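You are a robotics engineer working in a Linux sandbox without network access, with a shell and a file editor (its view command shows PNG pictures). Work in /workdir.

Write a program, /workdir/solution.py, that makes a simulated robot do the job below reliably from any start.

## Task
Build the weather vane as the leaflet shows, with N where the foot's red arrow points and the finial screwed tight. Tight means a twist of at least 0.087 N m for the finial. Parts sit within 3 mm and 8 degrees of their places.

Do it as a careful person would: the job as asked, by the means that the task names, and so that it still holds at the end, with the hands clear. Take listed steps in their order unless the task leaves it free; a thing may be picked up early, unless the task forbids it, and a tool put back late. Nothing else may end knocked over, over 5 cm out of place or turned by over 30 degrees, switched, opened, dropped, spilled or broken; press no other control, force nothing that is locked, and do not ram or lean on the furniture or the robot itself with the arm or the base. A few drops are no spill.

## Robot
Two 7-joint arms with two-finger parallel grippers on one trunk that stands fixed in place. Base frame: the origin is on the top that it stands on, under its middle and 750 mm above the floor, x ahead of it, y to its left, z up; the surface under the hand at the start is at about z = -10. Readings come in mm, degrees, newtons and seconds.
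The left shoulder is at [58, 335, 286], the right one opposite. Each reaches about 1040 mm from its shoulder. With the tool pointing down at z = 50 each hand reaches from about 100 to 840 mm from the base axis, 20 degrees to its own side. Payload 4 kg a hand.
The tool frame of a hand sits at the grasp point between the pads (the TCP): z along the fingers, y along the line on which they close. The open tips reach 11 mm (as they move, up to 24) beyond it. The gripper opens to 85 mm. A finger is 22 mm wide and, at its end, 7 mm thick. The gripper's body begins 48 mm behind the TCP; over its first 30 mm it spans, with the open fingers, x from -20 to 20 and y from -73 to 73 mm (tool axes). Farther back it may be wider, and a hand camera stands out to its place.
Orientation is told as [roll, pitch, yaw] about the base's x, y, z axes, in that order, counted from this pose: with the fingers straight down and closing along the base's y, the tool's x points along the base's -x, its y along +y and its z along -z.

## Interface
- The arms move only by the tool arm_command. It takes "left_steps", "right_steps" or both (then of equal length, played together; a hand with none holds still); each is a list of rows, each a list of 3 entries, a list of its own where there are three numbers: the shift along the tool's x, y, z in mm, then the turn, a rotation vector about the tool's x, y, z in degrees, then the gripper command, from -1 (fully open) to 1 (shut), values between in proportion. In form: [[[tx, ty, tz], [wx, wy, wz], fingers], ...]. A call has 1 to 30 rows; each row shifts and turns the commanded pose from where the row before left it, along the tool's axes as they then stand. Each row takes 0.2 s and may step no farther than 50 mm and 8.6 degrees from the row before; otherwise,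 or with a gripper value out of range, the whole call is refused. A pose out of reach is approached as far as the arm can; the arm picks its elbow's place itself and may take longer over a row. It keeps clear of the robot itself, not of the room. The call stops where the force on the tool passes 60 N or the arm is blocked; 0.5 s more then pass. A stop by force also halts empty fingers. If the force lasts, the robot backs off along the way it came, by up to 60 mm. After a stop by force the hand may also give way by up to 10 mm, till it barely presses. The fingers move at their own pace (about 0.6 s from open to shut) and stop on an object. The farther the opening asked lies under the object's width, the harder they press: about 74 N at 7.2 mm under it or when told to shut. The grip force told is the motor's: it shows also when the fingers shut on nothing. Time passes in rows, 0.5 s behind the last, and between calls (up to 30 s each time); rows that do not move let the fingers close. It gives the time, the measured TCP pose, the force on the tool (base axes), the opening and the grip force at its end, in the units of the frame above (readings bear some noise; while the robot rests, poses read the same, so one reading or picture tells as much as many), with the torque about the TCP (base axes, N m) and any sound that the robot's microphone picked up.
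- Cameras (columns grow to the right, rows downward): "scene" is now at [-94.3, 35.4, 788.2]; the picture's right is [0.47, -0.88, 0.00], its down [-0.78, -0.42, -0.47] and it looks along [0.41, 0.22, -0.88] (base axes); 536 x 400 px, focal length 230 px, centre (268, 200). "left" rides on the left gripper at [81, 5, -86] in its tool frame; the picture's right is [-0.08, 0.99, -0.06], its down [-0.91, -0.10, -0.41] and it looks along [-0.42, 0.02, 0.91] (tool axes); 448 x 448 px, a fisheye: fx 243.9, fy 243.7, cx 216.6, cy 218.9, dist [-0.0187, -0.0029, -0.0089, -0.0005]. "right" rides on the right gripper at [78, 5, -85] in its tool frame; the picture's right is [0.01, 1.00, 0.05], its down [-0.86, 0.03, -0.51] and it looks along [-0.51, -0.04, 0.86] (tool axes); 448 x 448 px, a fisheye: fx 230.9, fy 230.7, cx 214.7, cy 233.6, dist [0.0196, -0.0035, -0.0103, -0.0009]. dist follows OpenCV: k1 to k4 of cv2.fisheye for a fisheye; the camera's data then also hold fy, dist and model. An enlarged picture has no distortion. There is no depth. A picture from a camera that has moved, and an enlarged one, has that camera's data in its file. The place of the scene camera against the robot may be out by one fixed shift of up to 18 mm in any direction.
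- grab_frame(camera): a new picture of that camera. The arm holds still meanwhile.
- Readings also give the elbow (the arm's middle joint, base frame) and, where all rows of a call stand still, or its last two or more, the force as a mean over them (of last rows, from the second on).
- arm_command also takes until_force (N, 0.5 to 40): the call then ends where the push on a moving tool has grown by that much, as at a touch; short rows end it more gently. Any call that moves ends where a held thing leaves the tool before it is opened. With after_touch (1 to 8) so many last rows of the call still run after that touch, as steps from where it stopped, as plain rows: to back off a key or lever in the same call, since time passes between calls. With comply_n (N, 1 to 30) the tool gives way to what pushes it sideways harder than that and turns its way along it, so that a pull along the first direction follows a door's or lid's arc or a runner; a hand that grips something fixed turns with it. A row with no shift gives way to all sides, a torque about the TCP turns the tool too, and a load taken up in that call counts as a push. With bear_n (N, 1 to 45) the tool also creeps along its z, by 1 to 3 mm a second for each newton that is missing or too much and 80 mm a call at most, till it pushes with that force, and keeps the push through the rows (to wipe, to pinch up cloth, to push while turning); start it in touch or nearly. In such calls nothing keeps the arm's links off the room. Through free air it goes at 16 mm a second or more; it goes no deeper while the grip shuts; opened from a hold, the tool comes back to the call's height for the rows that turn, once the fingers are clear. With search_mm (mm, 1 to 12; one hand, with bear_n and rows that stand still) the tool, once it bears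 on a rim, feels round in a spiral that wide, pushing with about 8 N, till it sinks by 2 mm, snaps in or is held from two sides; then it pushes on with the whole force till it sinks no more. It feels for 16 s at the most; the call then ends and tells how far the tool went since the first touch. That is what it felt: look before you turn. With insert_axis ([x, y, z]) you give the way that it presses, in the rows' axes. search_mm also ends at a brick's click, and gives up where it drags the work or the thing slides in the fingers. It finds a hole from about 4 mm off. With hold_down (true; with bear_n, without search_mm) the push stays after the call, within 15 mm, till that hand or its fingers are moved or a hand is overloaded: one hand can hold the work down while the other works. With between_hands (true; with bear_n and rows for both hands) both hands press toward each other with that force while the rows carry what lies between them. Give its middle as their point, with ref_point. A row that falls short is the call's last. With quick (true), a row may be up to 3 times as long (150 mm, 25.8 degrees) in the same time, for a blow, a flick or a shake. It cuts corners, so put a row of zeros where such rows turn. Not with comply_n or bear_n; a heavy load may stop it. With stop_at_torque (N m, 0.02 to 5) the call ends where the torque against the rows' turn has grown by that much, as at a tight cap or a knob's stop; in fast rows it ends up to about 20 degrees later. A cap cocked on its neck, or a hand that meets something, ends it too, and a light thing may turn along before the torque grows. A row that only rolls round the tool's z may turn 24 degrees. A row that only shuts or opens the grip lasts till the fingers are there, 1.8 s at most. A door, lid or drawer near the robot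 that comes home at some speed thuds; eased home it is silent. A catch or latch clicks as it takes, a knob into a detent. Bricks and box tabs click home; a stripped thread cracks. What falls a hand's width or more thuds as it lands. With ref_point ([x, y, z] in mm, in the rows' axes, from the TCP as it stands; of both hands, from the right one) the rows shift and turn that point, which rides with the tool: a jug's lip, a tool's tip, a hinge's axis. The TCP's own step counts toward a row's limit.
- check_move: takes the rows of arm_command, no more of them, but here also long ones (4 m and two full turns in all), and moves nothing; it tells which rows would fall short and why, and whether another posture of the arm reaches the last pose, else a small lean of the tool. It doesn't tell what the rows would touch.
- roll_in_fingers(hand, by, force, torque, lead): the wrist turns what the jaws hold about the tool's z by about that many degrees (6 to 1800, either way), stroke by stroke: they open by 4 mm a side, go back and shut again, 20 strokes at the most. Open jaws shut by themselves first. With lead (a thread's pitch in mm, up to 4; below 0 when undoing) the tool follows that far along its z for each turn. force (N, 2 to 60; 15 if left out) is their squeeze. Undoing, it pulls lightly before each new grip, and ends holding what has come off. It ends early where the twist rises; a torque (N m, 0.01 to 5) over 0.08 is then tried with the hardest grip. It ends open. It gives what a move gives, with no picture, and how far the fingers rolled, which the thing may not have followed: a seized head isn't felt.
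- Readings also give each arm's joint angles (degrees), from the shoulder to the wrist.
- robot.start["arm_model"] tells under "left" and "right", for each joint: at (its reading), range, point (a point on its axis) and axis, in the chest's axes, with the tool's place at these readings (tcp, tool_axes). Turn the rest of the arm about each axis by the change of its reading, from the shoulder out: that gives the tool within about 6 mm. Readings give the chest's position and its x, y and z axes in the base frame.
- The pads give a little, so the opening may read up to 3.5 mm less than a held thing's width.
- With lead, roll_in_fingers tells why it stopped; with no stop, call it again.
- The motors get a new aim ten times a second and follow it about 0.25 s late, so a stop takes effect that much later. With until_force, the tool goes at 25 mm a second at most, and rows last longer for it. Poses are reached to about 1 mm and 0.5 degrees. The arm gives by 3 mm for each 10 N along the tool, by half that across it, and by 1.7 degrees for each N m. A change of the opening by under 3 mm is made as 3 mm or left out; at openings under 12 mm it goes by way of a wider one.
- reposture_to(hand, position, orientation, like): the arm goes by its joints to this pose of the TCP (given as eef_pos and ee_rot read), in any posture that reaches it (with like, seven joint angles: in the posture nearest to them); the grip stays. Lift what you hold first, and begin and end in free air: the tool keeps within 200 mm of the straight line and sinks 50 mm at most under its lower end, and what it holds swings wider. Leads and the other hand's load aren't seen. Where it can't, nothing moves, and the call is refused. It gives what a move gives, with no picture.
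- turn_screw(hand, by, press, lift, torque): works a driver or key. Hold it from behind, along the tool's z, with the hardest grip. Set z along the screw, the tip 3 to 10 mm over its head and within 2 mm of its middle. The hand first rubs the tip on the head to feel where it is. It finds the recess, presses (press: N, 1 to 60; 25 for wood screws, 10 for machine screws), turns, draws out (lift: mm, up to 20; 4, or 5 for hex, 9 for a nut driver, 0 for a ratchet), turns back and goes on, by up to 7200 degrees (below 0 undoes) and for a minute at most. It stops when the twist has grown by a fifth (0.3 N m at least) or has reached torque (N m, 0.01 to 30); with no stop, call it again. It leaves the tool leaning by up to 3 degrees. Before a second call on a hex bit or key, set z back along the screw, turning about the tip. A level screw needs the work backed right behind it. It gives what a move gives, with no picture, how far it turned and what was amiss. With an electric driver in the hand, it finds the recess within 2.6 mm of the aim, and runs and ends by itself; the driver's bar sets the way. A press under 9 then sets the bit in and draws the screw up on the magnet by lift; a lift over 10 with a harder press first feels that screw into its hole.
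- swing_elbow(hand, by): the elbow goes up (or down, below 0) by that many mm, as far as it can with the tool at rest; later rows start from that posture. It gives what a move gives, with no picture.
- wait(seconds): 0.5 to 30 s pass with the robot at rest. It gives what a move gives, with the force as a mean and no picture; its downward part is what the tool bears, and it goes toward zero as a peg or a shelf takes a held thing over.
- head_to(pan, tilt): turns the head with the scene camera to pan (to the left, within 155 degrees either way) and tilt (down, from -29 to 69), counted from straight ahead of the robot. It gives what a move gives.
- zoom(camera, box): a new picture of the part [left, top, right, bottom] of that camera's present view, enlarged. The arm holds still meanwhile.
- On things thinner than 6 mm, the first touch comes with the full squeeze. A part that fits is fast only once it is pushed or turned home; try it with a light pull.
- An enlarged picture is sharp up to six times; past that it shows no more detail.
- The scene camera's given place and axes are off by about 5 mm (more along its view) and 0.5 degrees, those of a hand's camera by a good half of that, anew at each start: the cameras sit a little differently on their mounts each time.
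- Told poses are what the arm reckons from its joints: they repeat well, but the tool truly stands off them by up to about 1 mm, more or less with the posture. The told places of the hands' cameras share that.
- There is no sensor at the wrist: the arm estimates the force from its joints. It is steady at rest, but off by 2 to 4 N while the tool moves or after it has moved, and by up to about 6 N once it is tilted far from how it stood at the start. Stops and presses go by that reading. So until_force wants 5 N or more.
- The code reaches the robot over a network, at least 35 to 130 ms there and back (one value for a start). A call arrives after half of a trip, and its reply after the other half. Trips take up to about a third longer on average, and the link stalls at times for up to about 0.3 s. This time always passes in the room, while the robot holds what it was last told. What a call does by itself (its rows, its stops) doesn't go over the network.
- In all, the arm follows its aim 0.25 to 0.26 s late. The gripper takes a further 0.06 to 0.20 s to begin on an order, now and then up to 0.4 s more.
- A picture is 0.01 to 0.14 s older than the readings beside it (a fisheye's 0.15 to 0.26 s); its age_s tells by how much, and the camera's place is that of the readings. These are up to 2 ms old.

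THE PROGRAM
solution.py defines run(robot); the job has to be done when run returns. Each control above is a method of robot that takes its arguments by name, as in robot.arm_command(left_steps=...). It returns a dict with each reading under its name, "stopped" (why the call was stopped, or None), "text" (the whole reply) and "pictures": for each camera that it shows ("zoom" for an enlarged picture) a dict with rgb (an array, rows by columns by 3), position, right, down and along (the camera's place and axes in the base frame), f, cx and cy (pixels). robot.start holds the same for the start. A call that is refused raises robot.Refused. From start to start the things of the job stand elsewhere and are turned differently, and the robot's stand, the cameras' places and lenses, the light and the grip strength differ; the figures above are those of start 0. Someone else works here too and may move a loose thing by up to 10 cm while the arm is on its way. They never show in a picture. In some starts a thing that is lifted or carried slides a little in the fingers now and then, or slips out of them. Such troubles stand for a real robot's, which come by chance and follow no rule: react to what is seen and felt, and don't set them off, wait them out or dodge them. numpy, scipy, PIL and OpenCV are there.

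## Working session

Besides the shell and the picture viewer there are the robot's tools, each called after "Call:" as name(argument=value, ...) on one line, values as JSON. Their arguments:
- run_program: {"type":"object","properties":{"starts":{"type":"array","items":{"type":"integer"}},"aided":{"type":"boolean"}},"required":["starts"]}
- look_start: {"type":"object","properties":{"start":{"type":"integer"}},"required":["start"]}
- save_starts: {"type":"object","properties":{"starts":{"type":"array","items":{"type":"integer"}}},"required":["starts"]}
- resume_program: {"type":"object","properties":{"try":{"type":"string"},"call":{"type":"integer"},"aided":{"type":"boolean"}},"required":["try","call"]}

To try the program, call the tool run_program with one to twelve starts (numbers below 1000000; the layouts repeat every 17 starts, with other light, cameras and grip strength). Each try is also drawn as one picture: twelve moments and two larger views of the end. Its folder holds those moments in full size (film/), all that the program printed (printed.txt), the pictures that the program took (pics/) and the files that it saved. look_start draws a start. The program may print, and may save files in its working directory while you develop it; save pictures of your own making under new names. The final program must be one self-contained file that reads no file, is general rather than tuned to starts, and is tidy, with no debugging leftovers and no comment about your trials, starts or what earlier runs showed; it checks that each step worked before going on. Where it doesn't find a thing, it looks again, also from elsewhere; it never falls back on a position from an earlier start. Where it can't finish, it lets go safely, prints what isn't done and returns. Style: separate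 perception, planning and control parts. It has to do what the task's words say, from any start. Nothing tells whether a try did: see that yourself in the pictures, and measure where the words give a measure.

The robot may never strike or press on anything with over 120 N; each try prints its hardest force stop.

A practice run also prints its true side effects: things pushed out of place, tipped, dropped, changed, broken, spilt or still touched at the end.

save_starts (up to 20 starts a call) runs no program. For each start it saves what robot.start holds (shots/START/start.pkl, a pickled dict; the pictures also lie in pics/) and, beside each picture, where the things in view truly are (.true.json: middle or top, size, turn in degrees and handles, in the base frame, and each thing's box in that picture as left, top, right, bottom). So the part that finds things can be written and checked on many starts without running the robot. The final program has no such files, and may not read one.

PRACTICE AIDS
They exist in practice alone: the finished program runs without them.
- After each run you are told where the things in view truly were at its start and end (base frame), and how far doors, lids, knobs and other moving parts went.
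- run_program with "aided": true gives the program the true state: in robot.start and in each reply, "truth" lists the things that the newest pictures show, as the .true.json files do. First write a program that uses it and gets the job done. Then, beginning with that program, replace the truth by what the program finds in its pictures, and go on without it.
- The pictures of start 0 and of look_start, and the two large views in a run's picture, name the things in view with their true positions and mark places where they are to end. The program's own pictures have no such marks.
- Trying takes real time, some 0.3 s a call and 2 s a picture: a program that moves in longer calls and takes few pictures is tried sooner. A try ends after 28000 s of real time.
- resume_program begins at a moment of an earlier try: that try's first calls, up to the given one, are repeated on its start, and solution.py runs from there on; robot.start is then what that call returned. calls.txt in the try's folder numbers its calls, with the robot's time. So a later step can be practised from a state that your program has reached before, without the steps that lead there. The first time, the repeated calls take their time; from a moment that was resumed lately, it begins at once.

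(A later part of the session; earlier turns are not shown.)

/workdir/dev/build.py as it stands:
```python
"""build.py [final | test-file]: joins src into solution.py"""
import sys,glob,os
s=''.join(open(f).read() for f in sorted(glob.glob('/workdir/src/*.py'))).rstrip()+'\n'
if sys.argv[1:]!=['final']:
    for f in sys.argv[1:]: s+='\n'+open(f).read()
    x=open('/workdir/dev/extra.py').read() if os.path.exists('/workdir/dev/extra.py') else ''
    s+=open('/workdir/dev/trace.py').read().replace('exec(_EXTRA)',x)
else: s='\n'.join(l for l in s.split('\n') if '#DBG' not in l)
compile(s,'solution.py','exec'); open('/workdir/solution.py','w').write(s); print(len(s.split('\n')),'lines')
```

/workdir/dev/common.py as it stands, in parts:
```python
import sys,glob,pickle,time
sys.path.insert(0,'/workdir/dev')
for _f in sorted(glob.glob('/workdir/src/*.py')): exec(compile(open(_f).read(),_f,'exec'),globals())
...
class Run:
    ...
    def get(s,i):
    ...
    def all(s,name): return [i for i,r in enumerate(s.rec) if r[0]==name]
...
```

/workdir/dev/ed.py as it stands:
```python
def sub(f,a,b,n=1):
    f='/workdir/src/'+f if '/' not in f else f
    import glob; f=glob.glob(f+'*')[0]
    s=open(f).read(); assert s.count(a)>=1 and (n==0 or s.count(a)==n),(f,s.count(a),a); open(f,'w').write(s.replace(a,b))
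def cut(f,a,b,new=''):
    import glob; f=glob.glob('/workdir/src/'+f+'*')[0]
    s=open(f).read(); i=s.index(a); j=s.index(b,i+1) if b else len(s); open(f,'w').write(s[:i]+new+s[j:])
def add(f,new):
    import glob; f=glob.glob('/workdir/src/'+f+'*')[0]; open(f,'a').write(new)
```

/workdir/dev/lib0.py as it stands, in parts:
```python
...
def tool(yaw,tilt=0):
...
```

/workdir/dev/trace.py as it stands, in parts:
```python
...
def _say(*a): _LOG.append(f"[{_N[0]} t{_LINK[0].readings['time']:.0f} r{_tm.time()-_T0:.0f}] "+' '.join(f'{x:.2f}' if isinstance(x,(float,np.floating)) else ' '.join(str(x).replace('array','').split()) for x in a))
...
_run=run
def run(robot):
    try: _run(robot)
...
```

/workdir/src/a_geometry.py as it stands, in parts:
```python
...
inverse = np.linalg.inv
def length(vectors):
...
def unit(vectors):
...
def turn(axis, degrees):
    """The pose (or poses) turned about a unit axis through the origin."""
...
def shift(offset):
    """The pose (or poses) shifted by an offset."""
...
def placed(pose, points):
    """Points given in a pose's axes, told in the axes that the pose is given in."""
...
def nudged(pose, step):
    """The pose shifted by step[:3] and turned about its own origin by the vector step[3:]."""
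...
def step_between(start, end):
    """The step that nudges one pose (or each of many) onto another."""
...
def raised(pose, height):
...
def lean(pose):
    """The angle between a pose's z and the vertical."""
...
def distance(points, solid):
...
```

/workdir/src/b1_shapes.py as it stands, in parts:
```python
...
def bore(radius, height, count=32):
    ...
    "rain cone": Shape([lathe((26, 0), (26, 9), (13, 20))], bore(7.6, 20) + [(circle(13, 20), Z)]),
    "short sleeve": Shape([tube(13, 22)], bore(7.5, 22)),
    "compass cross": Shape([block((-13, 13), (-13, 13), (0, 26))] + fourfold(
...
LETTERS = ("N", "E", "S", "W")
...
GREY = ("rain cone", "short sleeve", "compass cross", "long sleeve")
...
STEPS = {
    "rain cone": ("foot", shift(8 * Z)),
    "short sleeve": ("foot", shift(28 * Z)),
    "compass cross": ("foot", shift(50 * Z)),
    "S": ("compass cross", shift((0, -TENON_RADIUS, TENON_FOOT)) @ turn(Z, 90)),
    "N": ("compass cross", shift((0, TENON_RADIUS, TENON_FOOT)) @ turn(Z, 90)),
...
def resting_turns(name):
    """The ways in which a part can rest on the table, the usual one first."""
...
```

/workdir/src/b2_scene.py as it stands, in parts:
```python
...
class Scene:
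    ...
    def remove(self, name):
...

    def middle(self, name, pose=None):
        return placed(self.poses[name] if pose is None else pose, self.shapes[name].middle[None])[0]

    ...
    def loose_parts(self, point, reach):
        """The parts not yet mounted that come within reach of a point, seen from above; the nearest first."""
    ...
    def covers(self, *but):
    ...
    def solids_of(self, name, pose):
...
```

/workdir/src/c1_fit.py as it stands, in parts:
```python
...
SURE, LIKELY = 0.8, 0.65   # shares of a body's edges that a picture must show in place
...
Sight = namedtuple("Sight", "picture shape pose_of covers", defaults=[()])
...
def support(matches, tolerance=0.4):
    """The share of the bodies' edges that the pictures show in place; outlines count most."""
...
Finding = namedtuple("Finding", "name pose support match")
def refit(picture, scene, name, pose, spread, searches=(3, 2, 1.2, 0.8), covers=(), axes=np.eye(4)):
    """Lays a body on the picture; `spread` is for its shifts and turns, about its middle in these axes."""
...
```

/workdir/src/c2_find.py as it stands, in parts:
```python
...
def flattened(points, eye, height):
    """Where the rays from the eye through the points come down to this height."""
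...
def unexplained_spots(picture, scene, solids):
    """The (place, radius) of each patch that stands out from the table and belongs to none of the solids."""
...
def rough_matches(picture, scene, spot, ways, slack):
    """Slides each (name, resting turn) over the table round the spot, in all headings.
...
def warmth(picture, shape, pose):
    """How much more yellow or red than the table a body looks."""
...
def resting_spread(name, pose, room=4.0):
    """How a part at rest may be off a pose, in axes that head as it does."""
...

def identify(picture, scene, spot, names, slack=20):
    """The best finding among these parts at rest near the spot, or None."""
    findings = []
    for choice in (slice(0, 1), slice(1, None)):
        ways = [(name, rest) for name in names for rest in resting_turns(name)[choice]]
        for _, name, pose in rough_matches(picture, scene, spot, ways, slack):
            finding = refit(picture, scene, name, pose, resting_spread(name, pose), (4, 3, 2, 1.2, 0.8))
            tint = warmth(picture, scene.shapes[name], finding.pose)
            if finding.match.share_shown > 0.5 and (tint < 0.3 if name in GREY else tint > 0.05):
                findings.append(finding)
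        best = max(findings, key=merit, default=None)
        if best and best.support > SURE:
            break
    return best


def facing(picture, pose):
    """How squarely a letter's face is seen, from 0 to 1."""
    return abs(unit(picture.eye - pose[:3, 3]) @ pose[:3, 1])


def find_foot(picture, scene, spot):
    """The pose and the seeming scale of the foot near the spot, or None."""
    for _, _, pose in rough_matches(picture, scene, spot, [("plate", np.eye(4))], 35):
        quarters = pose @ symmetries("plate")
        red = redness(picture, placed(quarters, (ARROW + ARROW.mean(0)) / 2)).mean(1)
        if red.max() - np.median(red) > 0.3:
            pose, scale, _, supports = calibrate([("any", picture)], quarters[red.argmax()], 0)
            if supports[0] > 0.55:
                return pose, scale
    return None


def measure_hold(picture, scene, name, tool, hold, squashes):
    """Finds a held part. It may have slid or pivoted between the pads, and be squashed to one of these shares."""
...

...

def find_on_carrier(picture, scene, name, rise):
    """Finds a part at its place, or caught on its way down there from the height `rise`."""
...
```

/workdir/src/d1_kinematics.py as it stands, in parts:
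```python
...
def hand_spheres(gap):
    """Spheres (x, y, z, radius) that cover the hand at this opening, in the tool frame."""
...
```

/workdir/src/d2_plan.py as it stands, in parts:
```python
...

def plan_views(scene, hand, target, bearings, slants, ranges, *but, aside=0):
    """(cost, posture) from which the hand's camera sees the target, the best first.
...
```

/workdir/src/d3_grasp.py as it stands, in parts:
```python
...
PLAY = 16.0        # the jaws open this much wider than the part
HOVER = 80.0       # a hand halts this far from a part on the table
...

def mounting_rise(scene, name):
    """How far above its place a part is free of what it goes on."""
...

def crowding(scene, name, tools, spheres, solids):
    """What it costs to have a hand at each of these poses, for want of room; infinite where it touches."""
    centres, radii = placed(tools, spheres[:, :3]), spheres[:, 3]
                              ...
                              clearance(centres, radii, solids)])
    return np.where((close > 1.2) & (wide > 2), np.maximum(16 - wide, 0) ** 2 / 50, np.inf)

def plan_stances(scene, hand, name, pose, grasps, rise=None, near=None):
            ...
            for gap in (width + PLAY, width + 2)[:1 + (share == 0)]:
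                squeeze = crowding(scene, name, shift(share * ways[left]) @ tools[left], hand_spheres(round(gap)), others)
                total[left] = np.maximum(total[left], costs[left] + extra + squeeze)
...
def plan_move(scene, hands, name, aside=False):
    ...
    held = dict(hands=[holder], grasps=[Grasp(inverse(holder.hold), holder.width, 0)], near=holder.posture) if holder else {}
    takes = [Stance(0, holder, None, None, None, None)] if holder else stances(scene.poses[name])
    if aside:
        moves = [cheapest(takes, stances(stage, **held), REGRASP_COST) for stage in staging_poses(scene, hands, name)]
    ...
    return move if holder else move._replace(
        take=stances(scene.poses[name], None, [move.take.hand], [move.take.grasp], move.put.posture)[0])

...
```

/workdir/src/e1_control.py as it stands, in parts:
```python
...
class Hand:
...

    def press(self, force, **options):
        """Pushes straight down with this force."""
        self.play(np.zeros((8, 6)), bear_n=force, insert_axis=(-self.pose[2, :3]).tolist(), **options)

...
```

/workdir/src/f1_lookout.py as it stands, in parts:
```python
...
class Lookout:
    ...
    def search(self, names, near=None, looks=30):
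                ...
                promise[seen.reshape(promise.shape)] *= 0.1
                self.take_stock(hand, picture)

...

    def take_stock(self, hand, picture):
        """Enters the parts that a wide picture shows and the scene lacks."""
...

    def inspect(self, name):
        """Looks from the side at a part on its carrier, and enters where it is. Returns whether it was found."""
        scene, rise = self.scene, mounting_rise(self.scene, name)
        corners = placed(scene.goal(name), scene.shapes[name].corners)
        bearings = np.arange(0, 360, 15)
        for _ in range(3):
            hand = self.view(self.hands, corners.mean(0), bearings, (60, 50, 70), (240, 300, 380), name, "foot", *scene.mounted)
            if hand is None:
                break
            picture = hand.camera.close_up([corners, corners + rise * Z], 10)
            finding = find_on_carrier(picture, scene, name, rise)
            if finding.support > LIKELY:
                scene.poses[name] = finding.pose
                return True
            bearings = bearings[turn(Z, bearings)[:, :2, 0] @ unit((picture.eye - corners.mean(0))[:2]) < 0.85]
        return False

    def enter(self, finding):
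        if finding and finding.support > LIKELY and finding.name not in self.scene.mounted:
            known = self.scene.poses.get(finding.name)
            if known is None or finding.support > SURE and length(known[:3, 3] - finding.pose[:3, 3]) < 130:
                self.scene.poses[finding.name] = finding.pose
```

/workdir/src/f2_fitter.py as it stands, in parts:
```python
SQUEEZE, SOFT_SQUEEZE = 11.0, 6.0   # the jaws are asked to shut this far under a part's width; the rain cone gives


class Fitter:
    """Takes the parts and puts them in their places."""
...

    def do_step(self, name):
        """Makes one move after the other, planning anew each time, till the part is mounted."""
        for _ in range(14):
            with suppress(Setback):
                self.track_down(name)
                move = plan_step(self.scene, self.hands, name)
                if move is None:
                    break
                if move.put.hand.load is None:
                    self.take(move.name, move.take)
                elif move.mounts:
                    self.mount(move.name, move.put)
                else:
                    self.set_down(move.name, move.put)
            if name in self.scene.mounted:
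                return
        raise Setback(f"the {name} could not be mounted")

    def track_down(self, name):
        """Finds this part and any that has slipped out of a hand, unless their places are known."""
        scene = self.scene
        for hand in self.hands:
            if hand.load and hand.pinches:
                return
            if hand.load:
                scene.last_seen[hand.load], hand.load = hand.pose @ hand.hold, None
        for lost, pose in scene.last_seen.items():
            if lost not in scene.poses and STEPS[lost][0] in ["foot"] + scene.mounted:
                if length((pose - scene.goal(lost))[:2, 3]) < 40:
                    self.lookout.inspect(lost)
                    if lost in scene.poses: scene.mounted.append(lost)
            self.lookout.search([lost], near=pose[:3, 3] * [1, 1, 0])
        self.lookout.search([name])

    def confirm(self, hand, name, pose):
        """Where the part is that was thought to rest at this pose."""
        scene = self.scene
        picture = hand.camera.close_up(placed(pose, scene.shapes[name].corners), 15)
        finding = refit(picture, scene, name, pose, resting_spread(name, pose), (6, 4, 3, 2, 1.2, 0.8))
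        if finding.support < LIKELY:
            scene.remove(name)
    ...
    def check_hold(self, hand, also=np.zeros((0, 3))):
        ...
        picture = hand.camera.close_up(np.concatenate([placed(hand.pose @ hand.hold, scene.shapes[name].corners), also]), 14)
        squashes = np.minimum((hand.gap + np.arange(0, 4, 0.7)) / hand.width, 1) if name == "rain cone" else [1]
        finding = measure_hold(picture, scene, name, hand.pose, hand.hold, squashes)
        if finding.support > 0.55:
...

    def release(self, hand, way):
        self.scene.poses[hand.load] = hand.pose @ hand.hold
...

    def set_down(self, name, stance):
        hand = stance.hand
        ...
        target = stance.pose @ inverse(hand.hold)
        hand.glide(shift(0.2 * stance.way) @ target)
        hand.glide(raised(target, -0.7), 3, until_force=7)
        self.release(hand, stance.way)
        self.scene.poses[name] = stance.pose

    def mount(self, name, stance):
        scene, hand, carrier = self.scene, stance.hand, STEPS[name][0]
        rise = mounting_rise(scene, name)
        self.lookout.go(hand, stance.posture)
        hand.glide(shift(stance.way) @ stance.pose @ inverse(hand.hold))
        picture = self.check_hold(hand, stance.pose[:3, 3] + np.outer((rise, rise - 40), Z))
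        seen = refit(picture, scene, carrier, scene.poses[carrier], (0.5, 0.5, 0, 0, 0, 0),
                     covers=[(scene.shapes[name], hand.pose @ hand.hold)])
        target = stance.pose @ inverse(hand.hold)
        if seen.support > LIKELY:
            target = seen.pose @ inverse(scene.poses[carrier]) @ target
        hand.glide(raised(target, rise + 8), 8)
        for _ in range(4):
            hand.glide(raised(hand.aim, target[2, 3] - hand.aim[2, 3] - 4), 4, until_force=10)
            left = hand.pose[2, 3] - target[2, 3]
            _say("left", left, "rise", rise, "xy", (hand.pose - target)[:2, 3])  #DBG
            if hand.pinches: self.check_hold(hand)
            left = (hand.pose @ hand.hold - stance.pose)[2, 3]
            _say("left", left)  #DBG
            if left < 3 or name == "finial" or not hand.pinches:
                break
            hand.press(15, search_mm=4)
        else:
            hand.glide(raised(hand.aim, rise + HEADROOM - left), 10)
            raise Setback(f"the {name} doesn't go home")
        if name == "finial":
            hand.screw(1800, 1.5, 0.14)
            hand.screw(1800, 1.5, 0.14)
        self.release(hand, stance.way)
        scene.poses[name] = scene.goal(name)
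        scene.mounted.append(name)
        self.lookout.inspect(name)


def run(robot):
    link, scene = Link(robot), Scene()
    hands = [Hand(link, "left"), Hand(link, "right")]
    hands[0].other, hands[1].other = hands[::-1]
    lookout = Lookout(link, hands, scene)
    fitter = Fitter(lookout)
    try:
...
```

View /tmp/m.png

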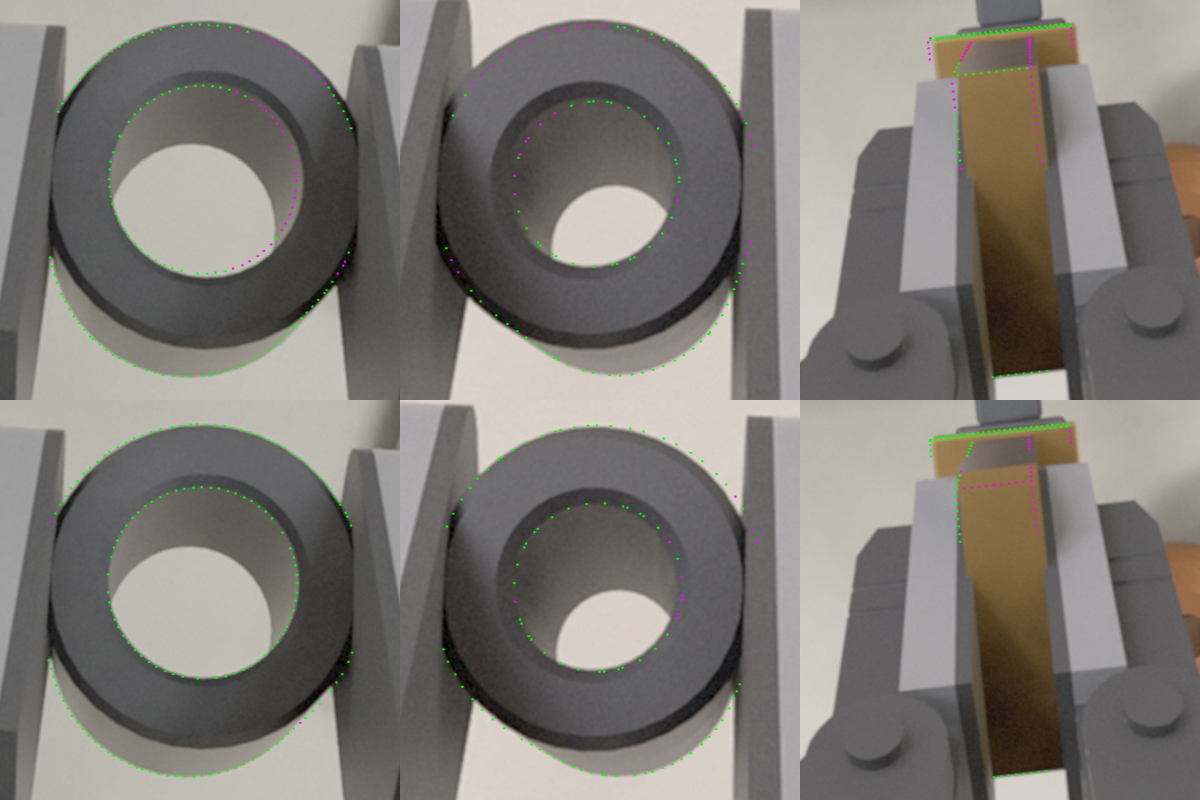

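```bash
cd /workdir && grep -h identify runs/021_start0/log.txt | cut -c1-150; echo; W=170 dev/lg start1 | sed -n '1,60p' | grep -E "=====|left|find_on|SETB|measure_hold|bear_n|STOP|identify"
```

```text
[80 t146 r103] identify#23 0.3s p24 [283.4 450.3 -9. ] compass cross [285.5 452.8 -9. ] yaw 49.13 lean 0.00 sup 0.92 shown 1.00
[81 t146 r104] identify#25 0.6s p25 [311.9 738.3 -9. ] rain cone [311.5 737.9 -9. ] yaw 0.00 lean 0.00 sup 0.82 shown 1.00
[82 t146 r105] identify#27 0.2s p26 [313.4 138.3 -9. ] copper ball [315.8 151.6 -9. ] yaw 0.00 lean 0.00 sup 0.86 shown 1.00
[83 t146 r107] identify#29 1.1s p27 [458.9 136.8 -9. ] N [456.2 159.9 -9. ] yaw 102.35 lean 0.00 sup 0.78 shown 1.00
[84 t146 r109] identify#31 0.9s p28 [230.9 36.3 -9. ] bearing ring [253.8 31.6 5.4] yaw -79.29 lean 90.00 sup 0.43 shown 1.00
[85 t146 r110] identify#33 0.2s p29 [463.4 286.8 -9. ] E [461.4 309. -9. ] yaw 111.78 lean 0.00 sup 0.86 shown 1.00
[86 t146 r111] identify#35 0.2s p30 [478.4 682.8 -9. ] short sleeve [474.9 683.8 -9. ] yaw 0.00 lean 0.00 sup 0.83 shown 1.00
[87 t146 r112] identify#37 0.2s p31 [472.4 465.3 -9. ] long sleeve [469.6 471.6 -9. ] yaw 0.00 lean 0.00 sup 0.86 shown 1.00
[88 t146 r114] identify#39 1.0s p32 [ -9.1 433.8 -9. ] short sleeve [ 3.2 421.9 -9. ] yaw 0.00 lean 0.00 sup 0.09 shown 0.58
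[89 t146 r116] identify#41 0.7s p33 [290.9 18.3 -9. ] bearing ring [286.7 23.7 5.4] yaw -83.09 lean 90.00 sup 0.77 shown 1.00
[90 t146 r117] identify#43 0.8s p34 [295.4 669.3 -9. ] short sleeve [297.3 669.1 -9. ] yaw 0.00 lean 0.00 sup 0.74 shown 1.00
[91 t146 r119] identify#45 0.8s p35 [ 59.9 816.3 -9. ] short sleeve [ 69.7 804.3 -9. ] yaw 0.00 lean 0.00 sup 0.19 shown 0.73
[92 t146 r121] identify#47 0.7s p36 [118.4 307.8 -9. ] long sleeve [114.4 352.2 0.3] yaw 90.38 lean 90.05 sup 0.73 shown 0.62
[93 t146 r122] identify#49 0.2s p37 [478.4 310.8 -9. ] E [461.4 309. -9. ] yaw 111.85 lean 0.00 sup 0.85 shown 1.00
[96 t160 r125] identify#51 0.3s p38 [436.3 138.9 -9. ] N [456.3 158.8 -9. ] yaw 102.55 lean 0.00 sup 0.92 shown 1.00
[99 t164 r128] identify#52 0.4s p39 [445.1 285.1 -9. ] E [461. 308. -9.] yaw 112.22 lean 0.00 sup 0.87 shown 1.00
[103 t169 r134] identify#54 1.2s p41 [332.6 -21.2 -9. ] fish vane [288.3 12.8 -9. ] yaw -38.73 lean 0.00 sup 0.80 shown 0.65
[104 t169 r135] identify#56 0.3s p42 [77.6 68.8 -9. ] W [90.8 67.5 -9. ] yaw 167.82 lean 0.00 sup 0.88 shown 1.00
[105 t169 r136] identify#58 0.4s p43 [124.1 -39.2 -9. ] finial [123. -56.2 9.1] yaw -103.25 lean 108.84 sup 0.87 shown 1.00
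[106 t169 r138] identify#60 0.3s p44 [256.1 -69.2 -9. ] S [255.3 -66.3 -9. ] yaw -79.63 lean 0.00 sup 0.89 shown 1.00
[107 t169 r139] identify#62 1.0s p45 [ 148.1 -382.7 -9. ] short sleeve [ 135.9 -365.5 -9. ] yaw 0.00 lean 0.00 sup 0.26 shown 1.00
[108 t169 r141] identify#64 1.2s p46 [268.1 152.8 -9. ] None
[109 t169 r144] identify#66 1.3s p47 [ 35.6 -10.7 -9. ] long sleeve [61.1 18.5 0.3] yaw -111.01 lean 89.99 sup 0.38 shown 1.00
[110 t169 r145] identify#68 0.2s p48 [101.6 58.3 -9. ] W [90.9 67.4 -9. ] yaw 167.80 lean 0.00 sup 0.90 shown 1.00
[111 t169 r146] identify#70 0.3s p49 [143.6 -45.2 -9. ] finial [123. -56.2 9.1] yaw -103.22 lean 108.86 sup 0.88 shown 1.00
[112 t169 r147] identify#72 0.5s p50 [271.1 -70.7 -9. ] S [255.3 -66.3 -9. ] yaw -79.60 lean 0.00 sup 0.88 shown 1.00
[113 t169 r149] identify#74 0.7s p51 [-115.9 -52.7 -9. ] rain cone [-114. -17.4 17.8] yaw 106.17 lean 90.00 sup 0.50 shown 1.00
[116 t182 r152] identify#76 0.4s p52 [80. 94.5 -9. ] W [90.7 67.6 -9. ] yaw -12.13 lean 0.00 sup 0.94 shown 1.00
[119 t187 r156] identify#77 0.5s p53 [226.8 -71. -9. ] S [255.3 -66.5 -9. ] yaw -79.89 lean 0.00 sup 0.95 shown 1.00

[162] plan_step#135 ===== rain cone r1.9 t54 w54.7 at [234. 320. -5.] > r1.8 t54 w54.7 at [377. 230. 4.] True
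[166] SETBACK reposture_to was refused: it found no way there; nothing moved
[168] SETBACK reposture_to was refused: it found no way there; nothing moved
[182] measure_hold#138 p86 rain cone dw [-0.1 0.1 0.6] rt [-0. 0.1 -0. ] sup 0.97 sh 0.91
[182] plan_step#139 ===== rain cone held > r1.0 t54 w54.7 at [377. 230. 4.] True
[186] measure_hold#140 p87 rain cone dw [ 0.1 -0.3 0.3] rt [-0. 0.1 -0. ] sup 0.97 sh 0.91
[189] left 0.87 rise 196.10 xy [ 0. -1.4]
[190] measure_hold#142 p88 rain cone dw [0. 0.1 0.3] rt [-0. 0.1 -0. ] sup 0.94 sh 0.71
[190] left 1.15
[196] find_on_carrier#143 p89 rain cone off [ 0.1 -0.1 0. 0. -0.1 -0. ] sup 0.79 sh 0.81
[196] plan_step#144 ===== short sleeve l1.5 t54 w27.4 at [495. 222. -5.] > l1.7 t54 w27.4 at [377. 230. 25.] True
[202] SETBACK reposture_to was refused: it found no way there; nothing moved
[203] SETBACK reposture_to was refused: it found no way there; nothing moved
[217] measure_hold#147 p92 short sleeve dw [-0.1 0. 3.4] rt [0. 1.3 0. ] sup 0.94 sh 0.85
[217] SETBACK the short sleeve could not be mounted
[219] SETBACK reposture_to was refused: it found no way there; nothing moved
```

```bash
cd /workdir && cat > /tmp/e.py <<'EOF'
import sys; sys.path.insert(0,'/workdir/dev')
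from ed import *
cut('c2','def measure_hold','def find_on_carrier','''def measure_hold(picture, scene, name, tool, hold, squash):
    """Finds a held part. It may have slid down or pivoted between the pads, which squash it by about so many percent.

    The seeming size is left free, for it tells the distance poorly.
    """
    def fitted(slide, pivoting):
        pose, pivot = raised(tool @ hold, -slide), tool.copy()
        pivot[:3, 3] = scene.middle(name, pose)

        def pose_of(values):
            sizes = 1 + (values[5] * (X + Y + Z) - values[6] * Y) / 100
            turned = pivot @ nudged(np.eye(4), np.r_[0, 0, 0, values[2:5]]) @ np.diag([*sizes, 1])
            return shift((*values[:2], 0)) @ turned @ inverse(pivot) @ pose

        values, matches = fit([Sight(picture, scene.shapes[name], pose_of, scene.covers(name))],
                              (0.7, 0.7, 0.2, pivoting, 0.2, 1.5, squash), (4, 3, 2, 1.2, 0.8), (0,) * 6 + (squash,))
        oddness = 0.02 * (slide > 0) + slide / 500 + pivoting / 75 + length(values[:2]) / 30 + abs(values[5]) / 100
        finding = Finding(name, pose_of(np.append(values[:5], (0, 0))), support(matches), matches[0])
        return finding.support - oddness, finding

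    return max(itertools.starmap(fitted, itertools.product((0, 3, 6, 9, 12), (0.3, 3))), key=lambda pair: pair[0])[1]


''')
sub('f2','''        squashes = np.minimum((hand.gap + np.arange(0, 4, 0.7)) / hand.width, 1) if name == "rain cone" else [1]
        finding = measure_hold(picture, scene, name, hand.pose, hand.hold, squashes)''','''        squash = max(100 * (1 - (hand.gap + 1) / hand.width), 2) if name == "rain cone" else 0
        finding = measure_hold(picture, scene, name, hand.pose, hand.hold, squash)''')
sub('b1','bore(7.5, 22)','bore(7.9, 22)')
EOF
python3 /tmp/e.py; cat > /tmp/t.py <<'EOF'
exec(open('/workdir/dev/common.py').read())
_fit=fit; V=[]
def fit(*a):
    r=_fit(*a); V.append((r[1][0],r[0])); return r
for d in('017_start4','020_start1','021_start0','021_start1'):
  R=Run('runs/'+d)
  for i in R.all('refit')+R.all('measure_hold'):
    a,k,r=R.get(i)
    if R.rec[i][0]=='refit':
        if 'axes' not in k: continue
        pic,sc,name,pose=a[:4]; T=k['axes']; H=inverse(T)@pose; sq=11
    else: pic,sc,name,T,H=a[:5]; sq=3
    t=time.time(); f=measure_hold(pic,sc,name,T,H,sq*(name=='rain cone')); v=next(v for m,v in V if m is f.match)
    print(i,name[:5],'%.2f %.2f'%(r.support,f.support),step_between(T@H,f.pose)[:3].round(1),v[2:].round(1))
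print(time.time()-t)
EOF
python3 /tmp/t.py | tr -s ' '
```

```text
103 rain 0.47 0.91 [-0.3 0.1 -0. ] [-0. 0. 0. -0.8 12.6]
106 rain 0.40 0.42 [-0.6 -0.3 0. ] [-0. 0. -0. -0. -1.6]
130 rain 0.48 0.93 [-0.6 -0.7 0. ] [-0. 0.5 0. -0.4 12. ]
132 rain 0.62 0.94 [-0.1 0.2 -0. ] [-0. -0. 0. -0.1 11.9]
138 short 0.95 0.89 [0.4 0.3 0. ] [ 0. -0. 0. 0. 0.]
141 short 0.45 0.47 [-0.2 -0.4 -0. ] [ 0. -0. -0. 0.3 0. ]
170 short 0.96 0.88 [-0.3 0.3 0. ] [-0. -0. -0. 0.1 0. ]
172 short 0.95 0.88 [-0. -0.4 0. ] [-0. -0.1 -0. 0.2 0. ]
178 compa 0.42 0.46 [ -0.1 -0. -12. ] [-0. -0. 0. -0.1 0. ]
201 compa 0.89 0.91 [ 0.5 -0.3 -0. ] [-0. 0. 0. -0.5 0. ]
203 compa 0.88 0.87 [ 0.3 -0.4 0. ] [-0. 0. 0. -0.2 0. ]
206 compa 0.76 0.82 [-0.4 0. -6. ] [ 0. -0. -0. 0.4 0. ]
209 compa 0.74 0.85 [-0.9 -0.3 -3. ] [ 0. -2.7 -0. -0.7 0. ]
212 compa 0.73 0.81 [ 0.2 -0.1 -3. ] [ 0. -0. -0. -0.4 0. ]
215 compa 0.77 0.87 [ 0.7 -0.1 -6. ] [-0. -0. 0. 0.6 0. ]
218 compa 0.77 0.83 [ 0.5 -0.1 -3. ] [-0. -0. -0. -0.2 0. ]
221 compa 0.77 0.83 [-0.7 -0.1 0. ] [ 0. -2.3 -0. -1.2 0. ]
224 compa 0.77 0.84 [ 0. -0.2 -3. ] [ 0. -0. -0. -0.9 0. ]
227 compa 0.76 0.85 [ 0.6 0.1 -6. ] [ 0. -0. 0. 0.2 0. ]
230 compa 0.53 0.85 [-1.1 -0.2 -9. ] [-0. -1.8 -0. -0.1 0. ]
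90 rain 0.95 0.97 [ 0.3 0.1 -0. ] [0. 0. 0. 1.1 2.2]
81 rain 0.97 0.97 [-0. -0.3 -0. ] [-0. 0.1 0. 0.4 3.5]
83 rain 0.96 0.96 [-0. -0. -0.] [0. 0. 0. 0.3 3.6]
85 rain 0.95 0.95 [-0. -0.1 -0. ] [ 0. -0. 0. 0.7 0.1]
90 short 0.94 0.93 [-0.3 -0. -0. ] [-0. -0. -0. 0.4 0. ]
92 short 0.94 0.93 [-0.1 0. -0. ] [-0. -0.1 -0. 0.3 0. ]
94 short 0.87 0.84 [-0.4 1. 0. ] [-0. -2.5 -0. 0.8 0. ]
99 compa 0.92 0.92 [-0.5 0.1 0. ] [ 0. -0. -0. 0.1 0. ]
101 compa 0.92 0.93 [-0.1 0.3 0. ] [-0. -0. -0. 0.4 0. ]
103 compa 0.92 0.92 [ 0.4 0. -0. ] [ 0. -0. -0. 0.5 0. ]
108 S 0.85 0.86 [ 0.1 -0.6 -0. ] [-0. -0. -0. 0.8 0. ]
110 S 0.88 0.88 [-0. 0.1 -0. ] [-0. 0. -0. 0.9 0. ]
112 S 0.91 0.87 [-1.5 0.5 0. ] [ 0. -1.1 0. -0.8 0. ]
117 N 0.88 0.87 [-0.3 0.7 -0. ] [-0. -0. -0. 0.5 0. ]
119 N 0.82 0.85 [ 0.2 0.1 -0. ] [-0. 0. -0. 0.8 0. ]
121 N 0.82 0.87 [-0.1 0. -0. ] [ 0. -0. 0. 0.9 0. ]
126 W 0.84 0.85 [-0.6 0.1 0. ] [ 0. -0.1 0. 0.1 0. ]
128 W 0.91 0.90 [-0.1 -0.2 0. ] [ 0. -0. 0. 0.1 0. ]
130 W 0.86 0.93 [-0.3 -0.1 0. ] [ 0. -0. 0. 0.2 0. ]
135 E 0.94 0.94 [ 0.1 -0.3 0. ] [-0. -0. -0. 0.6 0. ]
137 E 0.79 0.95 [ 0.6 -0.5 -0. ] [ 0. -0. 0. 0.4 0. ]
139 E 0.95 0.76 [0.3 0.3 0. ] [0. 0. 0. 0.4 0. ]
144 coppe 0.94 0.94 [-0. -0. -0.] [ 0. -0. 0. 1.2 0. ]
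146 coppe 0.95 0.95 [-0.1 0.2 0. ] [ 0. -0. 0. 1.1 0. ]
148 coppe 0.92 0.94 [ 0.1 0.1 -0. ] [ 0. -0. 0. 0.5 0. ]
153 long 0.87 0.89 [-0.3 0.7 0. ] [-0. -0. -0. 1. 0.]
155 long 0.92 0.90 [ 0. -0.4 0. ] [-0. -0. -0. -0.7 0. ]
157 long 0.91 0.91 [-0.2 -0.5 0. ] [0. 0. 0. 0.6 0. ]
138 rain 0.97 0.96 [-0.2 0.3 -0. ] [-0. 0. -0. 0.4 2.3]
140 rain 0.97 0.97 [ 0.1 -0.3 0. ] [-0. 0. -0. -0. 2.4]
142 rain 0.94 0.94 [0. 0.1 0. ] [-0. 0. -0. -0.2 -0.3]
147 short 0.94 0.92 [-0.6 -0.2 -0. ] [ 0. -0.1 0. 0.9 0. ]
0.12643909454345703
```

```bash
cd /workdir && cat > /tmp/e.py <<'EOF'
import sys; sys.path.insert(0,'/workdir/dev')
from ed import *
sub('b1','bore(7.9, 22)','bore(7.7, 22)')
cut('c2','def identify','def find_foot','''def identify(picture, scene, spot, names, slack=20):
    """The best finding among these parts at rest near the spot, or None."""
    def fitted(name, pose):
        return refit(picture, scene, name, pose, resting_spread(name, pose), (4, 3, 2, 1.2, 0.8))

    findings = []
    for choice in (slice(0, 1), slice(1, None)):
        ways = [(name, rest) for name in names for rest in resting_turns(name)[choice]]
        for _, name, pose in rough_matches(picture, scene, spot, ways, slack):
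            finding = fitted(name, pose)
            tint = warmth(picture, scene.shapes[name], finding.pose)
            if finding.match.share_shown > 0.5 and (tint < 0.3 if name in GREY else tint > 0.05):
                findings.append(finding)
        best = max(findings, key=merit, default=None)
        if best and best.name in LETTERS:
            best = max((fitted(name, best.pose @ turn(Z, yaw)) for name in LETTERS for yaw in (0, 180)), key=merit)
        if best and best.support > SURE:
            break
    return best


def is_legible(picture, finding):
    """Whether the finding is no letter, or one whose face is seen."""
    return finding.name not in LETTERS or abs(unit(picture.eye - finding.pose[:3, 3]) @ finding.pose[:3, 1]) > 0.4


def is_beyond_doubt(picture, finding):
    usual = abs(lean(finding.pose) - lean(resting_turns(finding.name)[0])) < 10
    return finding.support > SURE and usual and is_legible(picture, finding)


''')
sub('b2','''    def middle(self''','''    def enter(self, name, pose):
        """Notes where a loose part is, and forgets any other that was thought to be there."""
        for other in self.loose_parts(self.middle(name, pose), self.shapes[name].radius):
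            if min(distance(self.middle(other), solid) for solid in self.solids_of(name, pose)) < 5:
                self.remove(other)
        self.poses[name] = pose

    def accounts_for(self, name, pose):
        """Whether something is known to be where this part would be."""
        return min(distance(self.middle(name, pose), solid) for solid in self.solids()) < 5

    def middle(self''')
sub('f1','self.take_stock(hand, picture)','self.take_stock(hand, picture, target, wanted=names)')
cut('f1','    def take_stock','    def inspect','''    def candidates(self, spot, size):
        """The parts up to this size that may be at a spot: those missing, and those that can have been moved there."""
        scene = self.scene
        names = [name for name in STEPS if name not in scene.poses] + scene.loose_parts(spot, 130)
        return [name for name in names if scene.shapes[name].radius < size and all(name != hand.load for hand in self.hands)]

    def take_stock(self, hand, picture, focus, reach=np.inf, wanted=()):
        """Enters what a wide picture newly shows within reach of the focus, till any wanted parts are all found."""
        scene, tried, doubtful = self.scene, [], []

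        def is_done():
            return wanted and all(name in scene.poses for name in wanted)

        while len(tried) < 16 and not is_done():
            solids = self.screens(hand) + [solid for f in doubtful for solid in scene.solids_of(f.name, f.pose)]
            spots = [(spot, radius) for spot, radius in unexplained_spots(picture, scene, solids)
                     if unit(picture.eye - spot)[2] > 0.55 and length(spot - focus) < reach + radius
                     and all(length(spot - old) > 15 for old in tried)]
            if not spots:
                break
            spot, radius = spots[0]
            tried.append(spot)
            close = hand.camera.close_up(spot, radius + 30)
            finding = identify(close, scene, spot, self.candidates(spot, 2 * radius + 25))
            if finding and is_beyond_doubt(close, finding) and finding.name not in scene.mounted:
                scene.enter(finding.name, finding.pose)
            elif finding and finding.support > 0.55:
                doubtful.append(finding)
        for finding in sorted(doubtful, key=merit, reverse=True):
            if not is_done() and not scene.accounts_for(finding.name, finding.pose):
                self.look_closer(finding, picture.eye)

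    def look_closer(self, finding, eye):
        """Looks at a doubtful finding from other sides, and enters it if there is no doubt left or two looks agree."""
        scene = self.scene
        for _ in range(2):
            middle, bearings, slants = scene.middle(finding.name, finding.pose), np.arange(0, 360, 20), (40, 30, 50)
            if finding.name in LETTERS and abs(finding.pose[2, 1]) < 0.5:
                bearings, slants = bearings[np.abs(turn(Z, bearings)[:, :3, 0] @ finding.pose[:3, 1]) > 0.8], (45, 38, 55)
            hand = self.view(self.hands, middle, other_bearings(bearings, eye - middle), slants, (260, 210, 330, 400))
            if hand is None:
                return
            names = self.candidates(middle, 130)
            close = hand.camera.close_up(middle, 25 + max((scene.shapes[name].radius for name in names), default=0))
            again = identify(close, scene, flattened(middle, close.eye, scene.table), names, 12)
            if again is None or again.support < LIKELY or again.name in scene.mounted:
                return
            agree = again.name == finding.name and length(scene.middle(again.name, again.pose) - middle) < 3
            if is_beyond_doubt(close, again) or agree and is_legible(close, again):
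                return scene.enter(again.name, again.pose)
            finding, eye = again, close.eye

''')
cut('f1','    def inspect',None,'''    def inspect(self, name):
        """Looks from the side for a part on its carrier. Enters where it is, and whether that is its place."""
        scene, rise, goal = self.scene, mounting_rise(self.scene, name), self.scene.goal(name)
        corners, middle = placed(goal, scene.shapes[name].corners), scene.middle(name, goal)
        bearings = np.arange(0, 360, 15)
        if name in LETTERS:
            bearings = bearings[np.abs(turn(Z, bearings)[:, :3, 0] @ goal[:3, 1]) > 0.5]
        scene.poses[name] = goal
        scene.mounted = [part for part in scene.mounted if part != name]
        for _ in range(4):
            hand = self.view(self.hands, middle, bearings, (60, 50, 70), (240, 300, 380), name, "foot", *scene.mounted)
            if hand is None:
                break
            picture = hand.camera.close_up([corners, corners + rise * Z], 10)
            finding = find_on_carrier(picture, scene, name, rise)
            if finding.support > LIKELY and finding.match.share_shown > 0.5:
                scene.poses[name] = finding.pose
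                scene.mounted += [name] * is_home(name, finding.pose, goal)
                return
            bearings = other_bearings(bearings, picture.eye - middle)
        scene.remove(name)


''')
add('c2','''def is_home(name, pose, goal):
    """Whether a part on its carrier is down at its place. Letters rock with the cross in its play."""
    step = step_between(goal, pose)
    return bool(step[2] < (5 if name in LETTERS else 2.5) and length(step[3:]) < 6)


''')
sub('d2','def plan_views','''def other_bearings(bearings, direction):
    """The bearings that differ from a direction."""
    return bearings[turn(Z, bearings)[:, :2, 0] @ unit(direction[:2]) < 0.9]


def plan_views''')
sub('d3','def crowding(scene, name, tools, spheres, solids):\n    """What it costs to have a hand at each of these poses, for want of room; infinite where it touches."""','def crowding(scene, name, tools, spheres, solids, least):\n    """What it costs to have a hand at each of these poses, for want of room; infinite where it has less than the least."""')
sub('d3','(close > 1.2) & (wide > 2)','(close > least) & (wide > 2 * least)')
sub('d3','''                squeeze = crowding(scene, name, shift(share * ways[left]) @ tools[left], hand_spheres(round(gap)), others)''','''                squeeze = crowding(scene, name, shift(share * ways[left]) @ tools[left], hand_spheres(round(gap)), others,
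                                   0 if hand.load else 1.2)''')
sub('d3','''    takes = [Stance(0, holder, None, None, None, None)] if holder else stances(scene.poses[name])
''','''    start = None if holder else (scene.poses[name], rise_left(scene, name, scene.poses[name]))
    takes = [Stance(0, holder, None, None, None, None)] if holder else stances(*start)
''')
sub('d3','take=stances(scene.poses[name], None, [move','take=stances(*start, [move')
sub('d3','def crowding','''def rise_left(scene, name, pose):
    """How far a part that is caught on its carrier has to rise to be free; None if it isn't there."""
    offset = (pose - scene.goal(name))[:3, 3] if STEPS[name][0] in ["foot"] + scene.mounted else np.full(3, np.inf)
    return max(mounting_rise(scene, name) - offset[2], HOVER - HEADROOM) if length(offset[:2]) < 5 else None


def crowding''')
cut('f2','    def do_step','    def confirm','''    def do_step(self, name):
        """Makes one move after the other, planning anew each time, till the part is mounted."""
        trouble = None
        for hand in self.hands:
            hand.arm.shunned.clear()
        for _ in range(MOVES_PER_STEP):
            try:
                self.track_down(name)
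                if name in self.scene.mounted:
                    return
                self.make_move(name)
            except Setback as setback:
                trouble = setback
        raise Setback(f"the {name} could not be mounted ({trouble})")

    def track_down(self, name):
        """Finds this part and any that has left a hand, unless their places are known."""
        scene = self.scene
        for hand in self.hands:
            if hand.load and hand.pinches:
                return
            if hand.load:
                lost, scene.last_seen[lost], hand.load = hand.load, hand.pose @ hand.hold, None
                if lost == name and length((scene.last_seen[name] - scene.goal(name))[:2, 3]) < 40:
                    self.lookout.inspect(name)
        for part in scene.last_seen.copy():
            self.lookout.search([part], near=scene.last_seen[part][:3, 3] * [1, 1, 0], looks=4)
        self.lookout.search([name])

    def make_move(self, name):
        move = plan_step(self.scene, self.hands, name)
        if move is None:
            if name in self.scene.poses:
                self.scene.remove(name)
            raise Setback("it is out of sight or out of reach")
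        if move.put.hand.load is None:
            self.take(move.name, move.take)
        elif move.mounts:
            self.mount(move.name, move.put)
        else:
            self.set_down(move.name, move.put)

''')
sub('f2','class Fitter','class Fitter')
sub('f2','the rain cone gives\n','the rain cone gives\nMOVES_PER_STEP = 16\n')
cut('f2','    def mount','def run(','''    def mount(self, name, stance):
        scene, hand, carrier = self.scene, stance.hand, STEPS[name][0]
        goal, rise = stance.pose, mounting_rise(scene, name)
        self.lookout.go(hand, stance.posture)
        hand.glide(shift(stance.way) @ goal @ inverse(hand.hold))
        picture = self.check_hold(hand, goal[:3, 3] + np.outer((rise, rise - 40), Z))
        seen = refit(picture, scene, carrier, scene.poses[carrier], (0.5, 0.5, 0, 0, 0, 0),
                     covers=[(scene.shapes[name], hand.pose @ hand.hold)])
        if seen.support > LIKELY:
            goal = seen.pose @ inverse(scene.poses[carrier]) @ goal
        above = shift(stance.way) @ goal @ inverse(hand.hold)
        try:
            hand.glide(above)
            self.lower(hand, goal, rise)
            if name == "finial":
                hand.screw(1800, 1.5, 0.14)
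                hand.screw(1800, 1.5, 0.14)
            hand.release()
        finally:
            hand.glide(raised(hand.aim, (above - hand.aim)[2, 3]), 12)
        self.lookout.inspect(name)

    def lower(self, hand, goal, rise):
        """Lowers the held part on its carrier till it is home, or so nearly that it slides the rest."""
        def height():
            return (hand.pose @ hand.hold - goal)[2, 3]

        for _ in range(3):
            hand.glide(raised(hand.aim, -height() - 7), 4, until_force=10)
            _say("left", height(), "rise", rise, "xy", (hand.pose @ hand.hold - goal)[:2, 3])  #DBG
            if height() < 3 or not hand.pinches or hand.load == "finial":
                return
            is_threaded = hand.press(15, search_mm=4)
            self.check_hold(hand)
            _say("left", height())  #DBG
            if is_threaded and height() < min(12, 0.55 * rise):
                return
        raise Setback("it doesn't go home")


''')
cut('f2','    def release','    def set_down','')
sub('f2','''        hand.glide(shift(0.2 * stance.way) @ target)
        hand.glide(raised(target, -0.7), 3, until_force=7)
        self.release(hand, stance.way)
        self.scene.poses[name] = stance.pose
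''','''        hand.glide(shift(0.3 * stance.way) @ target)
        hand.glide(raised(target, -1.5), 3, until_force=7)
        hand.release()
        self.scene.poses[name] = stance.pose
        hand.glide(shift(stance.way) @ hand.aim, 15)
''')
sub('e1','''    def press(self, force, **options):
        """Pushes straight down with this force."""
        self.play(''','''    def release(self):
        self.grip(self.width + PLAY - 4)
        self.load = None

    def press(self, force, **options):
        """Pushes straight down with this force. Returns why that has ended early, or None."""
        return self.play(''')
EOF
python3 /tmp/e.py; python3 dev/build.py
```

```text
1865 lines
```

Call:
run_program(starts=[0,1])

```text
start 0: the program ran to its end; ended at 1342 s after 706 calls; force stops 0; side effects: none; picture: runs/022_start0/film.png
truly, at the start (base frame, mm): rain cone middle [311.0, 738.0, 1.0], turned -103.0 degrees; short sleeve middle [475.0, 684.0, 2.0], turned 147.0 degrees; compass cross middle [285.0, 452.0, 4.0], turned -41.0 degrees; copper ball middle [314.0, 150.0, 6.0], turned -40.0 degrees; long sleeve middle [469.0, 471.0, 11.0], turned -106.0 degrees; bearing ring middle [291.0, 671.0, -5.0], turned 109.0 degrees; fish vane middle [287.0, 13.0, 14.0], turned -39.0 degrees; north letter middle [455.0, 158.0, 20.0], turned 102.0 degrees; east letter middle [461.0, 308.0, 20.0], turned 112.0 degrees; south letter middle [255.0, -66.0, 20.0], turned -80.0 degrees; west letter middle [90.0, 68.0, 20.0], turned 168.0 degrees; finial middle [127.0, -36.0, 1.0], turned 127.0 degrees; leaflet middle [621.0, 167.0, 120.0], turned -105.0 degrees
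truly, at the end (base frame, mm): rain cone middle [306.0, 282.0, 9.0], turned -153.0 degrees; compass cross middle [306.0, 281.0, 56.0], turned -100.0 degrees; copper ball middle [306.0, 281.0, 85.0], turned -79.0 degrees; long sleeve middle [306.0, 282.0, 122.0], turned -116.0 degrees; bearing ring middle [305.0, 282.0, 148.0], turned 114.0 degrees; fish vane middle [306.0, 282.0, 177.0], turned -101.0 degrees; north letter middle [393.0, 265.0, 82.0], turned -10.0 degrees; east letter middle [290.0, 194.0, 82.0], turned -100.0 degrees; south letter middle [218.0, 297.0, 82.0], turned -10.0 degrees; west letter middle [322.0, 368.0, 82.0], turned -100.0 degrees; finial middle [305.0, 282.0, 209.0], turned 98.0 degrees
Not done: the finial could not be mounted (the finial has slipped out)
setbacks 17 [704 t1334 r1074] SETBAC

start 1: the program ran to its end; ended at 1183 s after 561 calls; force stops 7, the hardest at 82 N; side effects: wv finial is still touched; picture: runs/022_start1/film.png
truly, at the start (base frame, mm): rain cone middle [234.0, 320.0, 6.0], turned 47.0 degrees; short sleeve middle [495.0, 223.0, 7.0], turned -38.0 degrees; compass cross middle [576.0, 352.0, 9.0], turned -114.0 degrees; copper ball middle [670.0, 672.0, 11.0], turned 164.0 degrees; long sleeve middle [450.0, 135.0, 16.0], turned -127.0 degrees; bearing ring middle [543.0, 611.0, 0.0], turned 10.0 degrees; fish vane middle [325.0, 85.0, 19.0], turned 158.0 degrees; north letter middle [225.0, 186.0, 25.0], turned 74.0 degrees; east letter middle [331.0, 358.0, 25.0], turned 50.0 degrees; south letter middle [145.0, 281.0, 25.0], turned -146.0 degrees; west letter middle [84.0, -178.0, 25.0], turned -148.0 degrees; finial middle [102.0, 179.0, 6.0], turned -131.0 degrees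; leaflet middle [597.0, -18.0, 128.0], turned -139.0 degrees
truly, at the end (base frame, mm): rain cone middle [378.0, 229.0, 14.0], turned 30.0 degrees; short sleeve middle [378.0, 231.0, 36.0], turned -40.0 degrees; compass cross middle [377.0, 230.0, 62.0], turned -46.0 degrees; copper ball middle [378.0, 230.0, 92.0], turned 73.0 degrees; long sleeve middle [378.0, 230.0, 129.0], turned -115.0 degrees; bearing ring middle [378.0, 229.0, 155.0], turned -86.0 degrees; fish vane middle [378.0, 231.0, 185.0], turned -136.0 degrees; north letter middle [440.0, 165.0, 88.0], turned -46.0 degrees; east letter middle [313.0, 168.0, 88.0], turned -137.0 degrees; south letter middle [315.0, 296.0, 88.0], turned -46.0 degrees; west letter middle [443.0, 293.0, 88.0], turned -136.0 degrees; finial middle [377.0, 230.0, 214.0], turned 62.0 degrees; leaflet middle [597.0, -18.0, 128.0], turned -139.0 degrees
Not done: the finial could not be mounted (the left arm has not got on its way)
setbacks 14 [561 t1183 r1029] SETBAC
```

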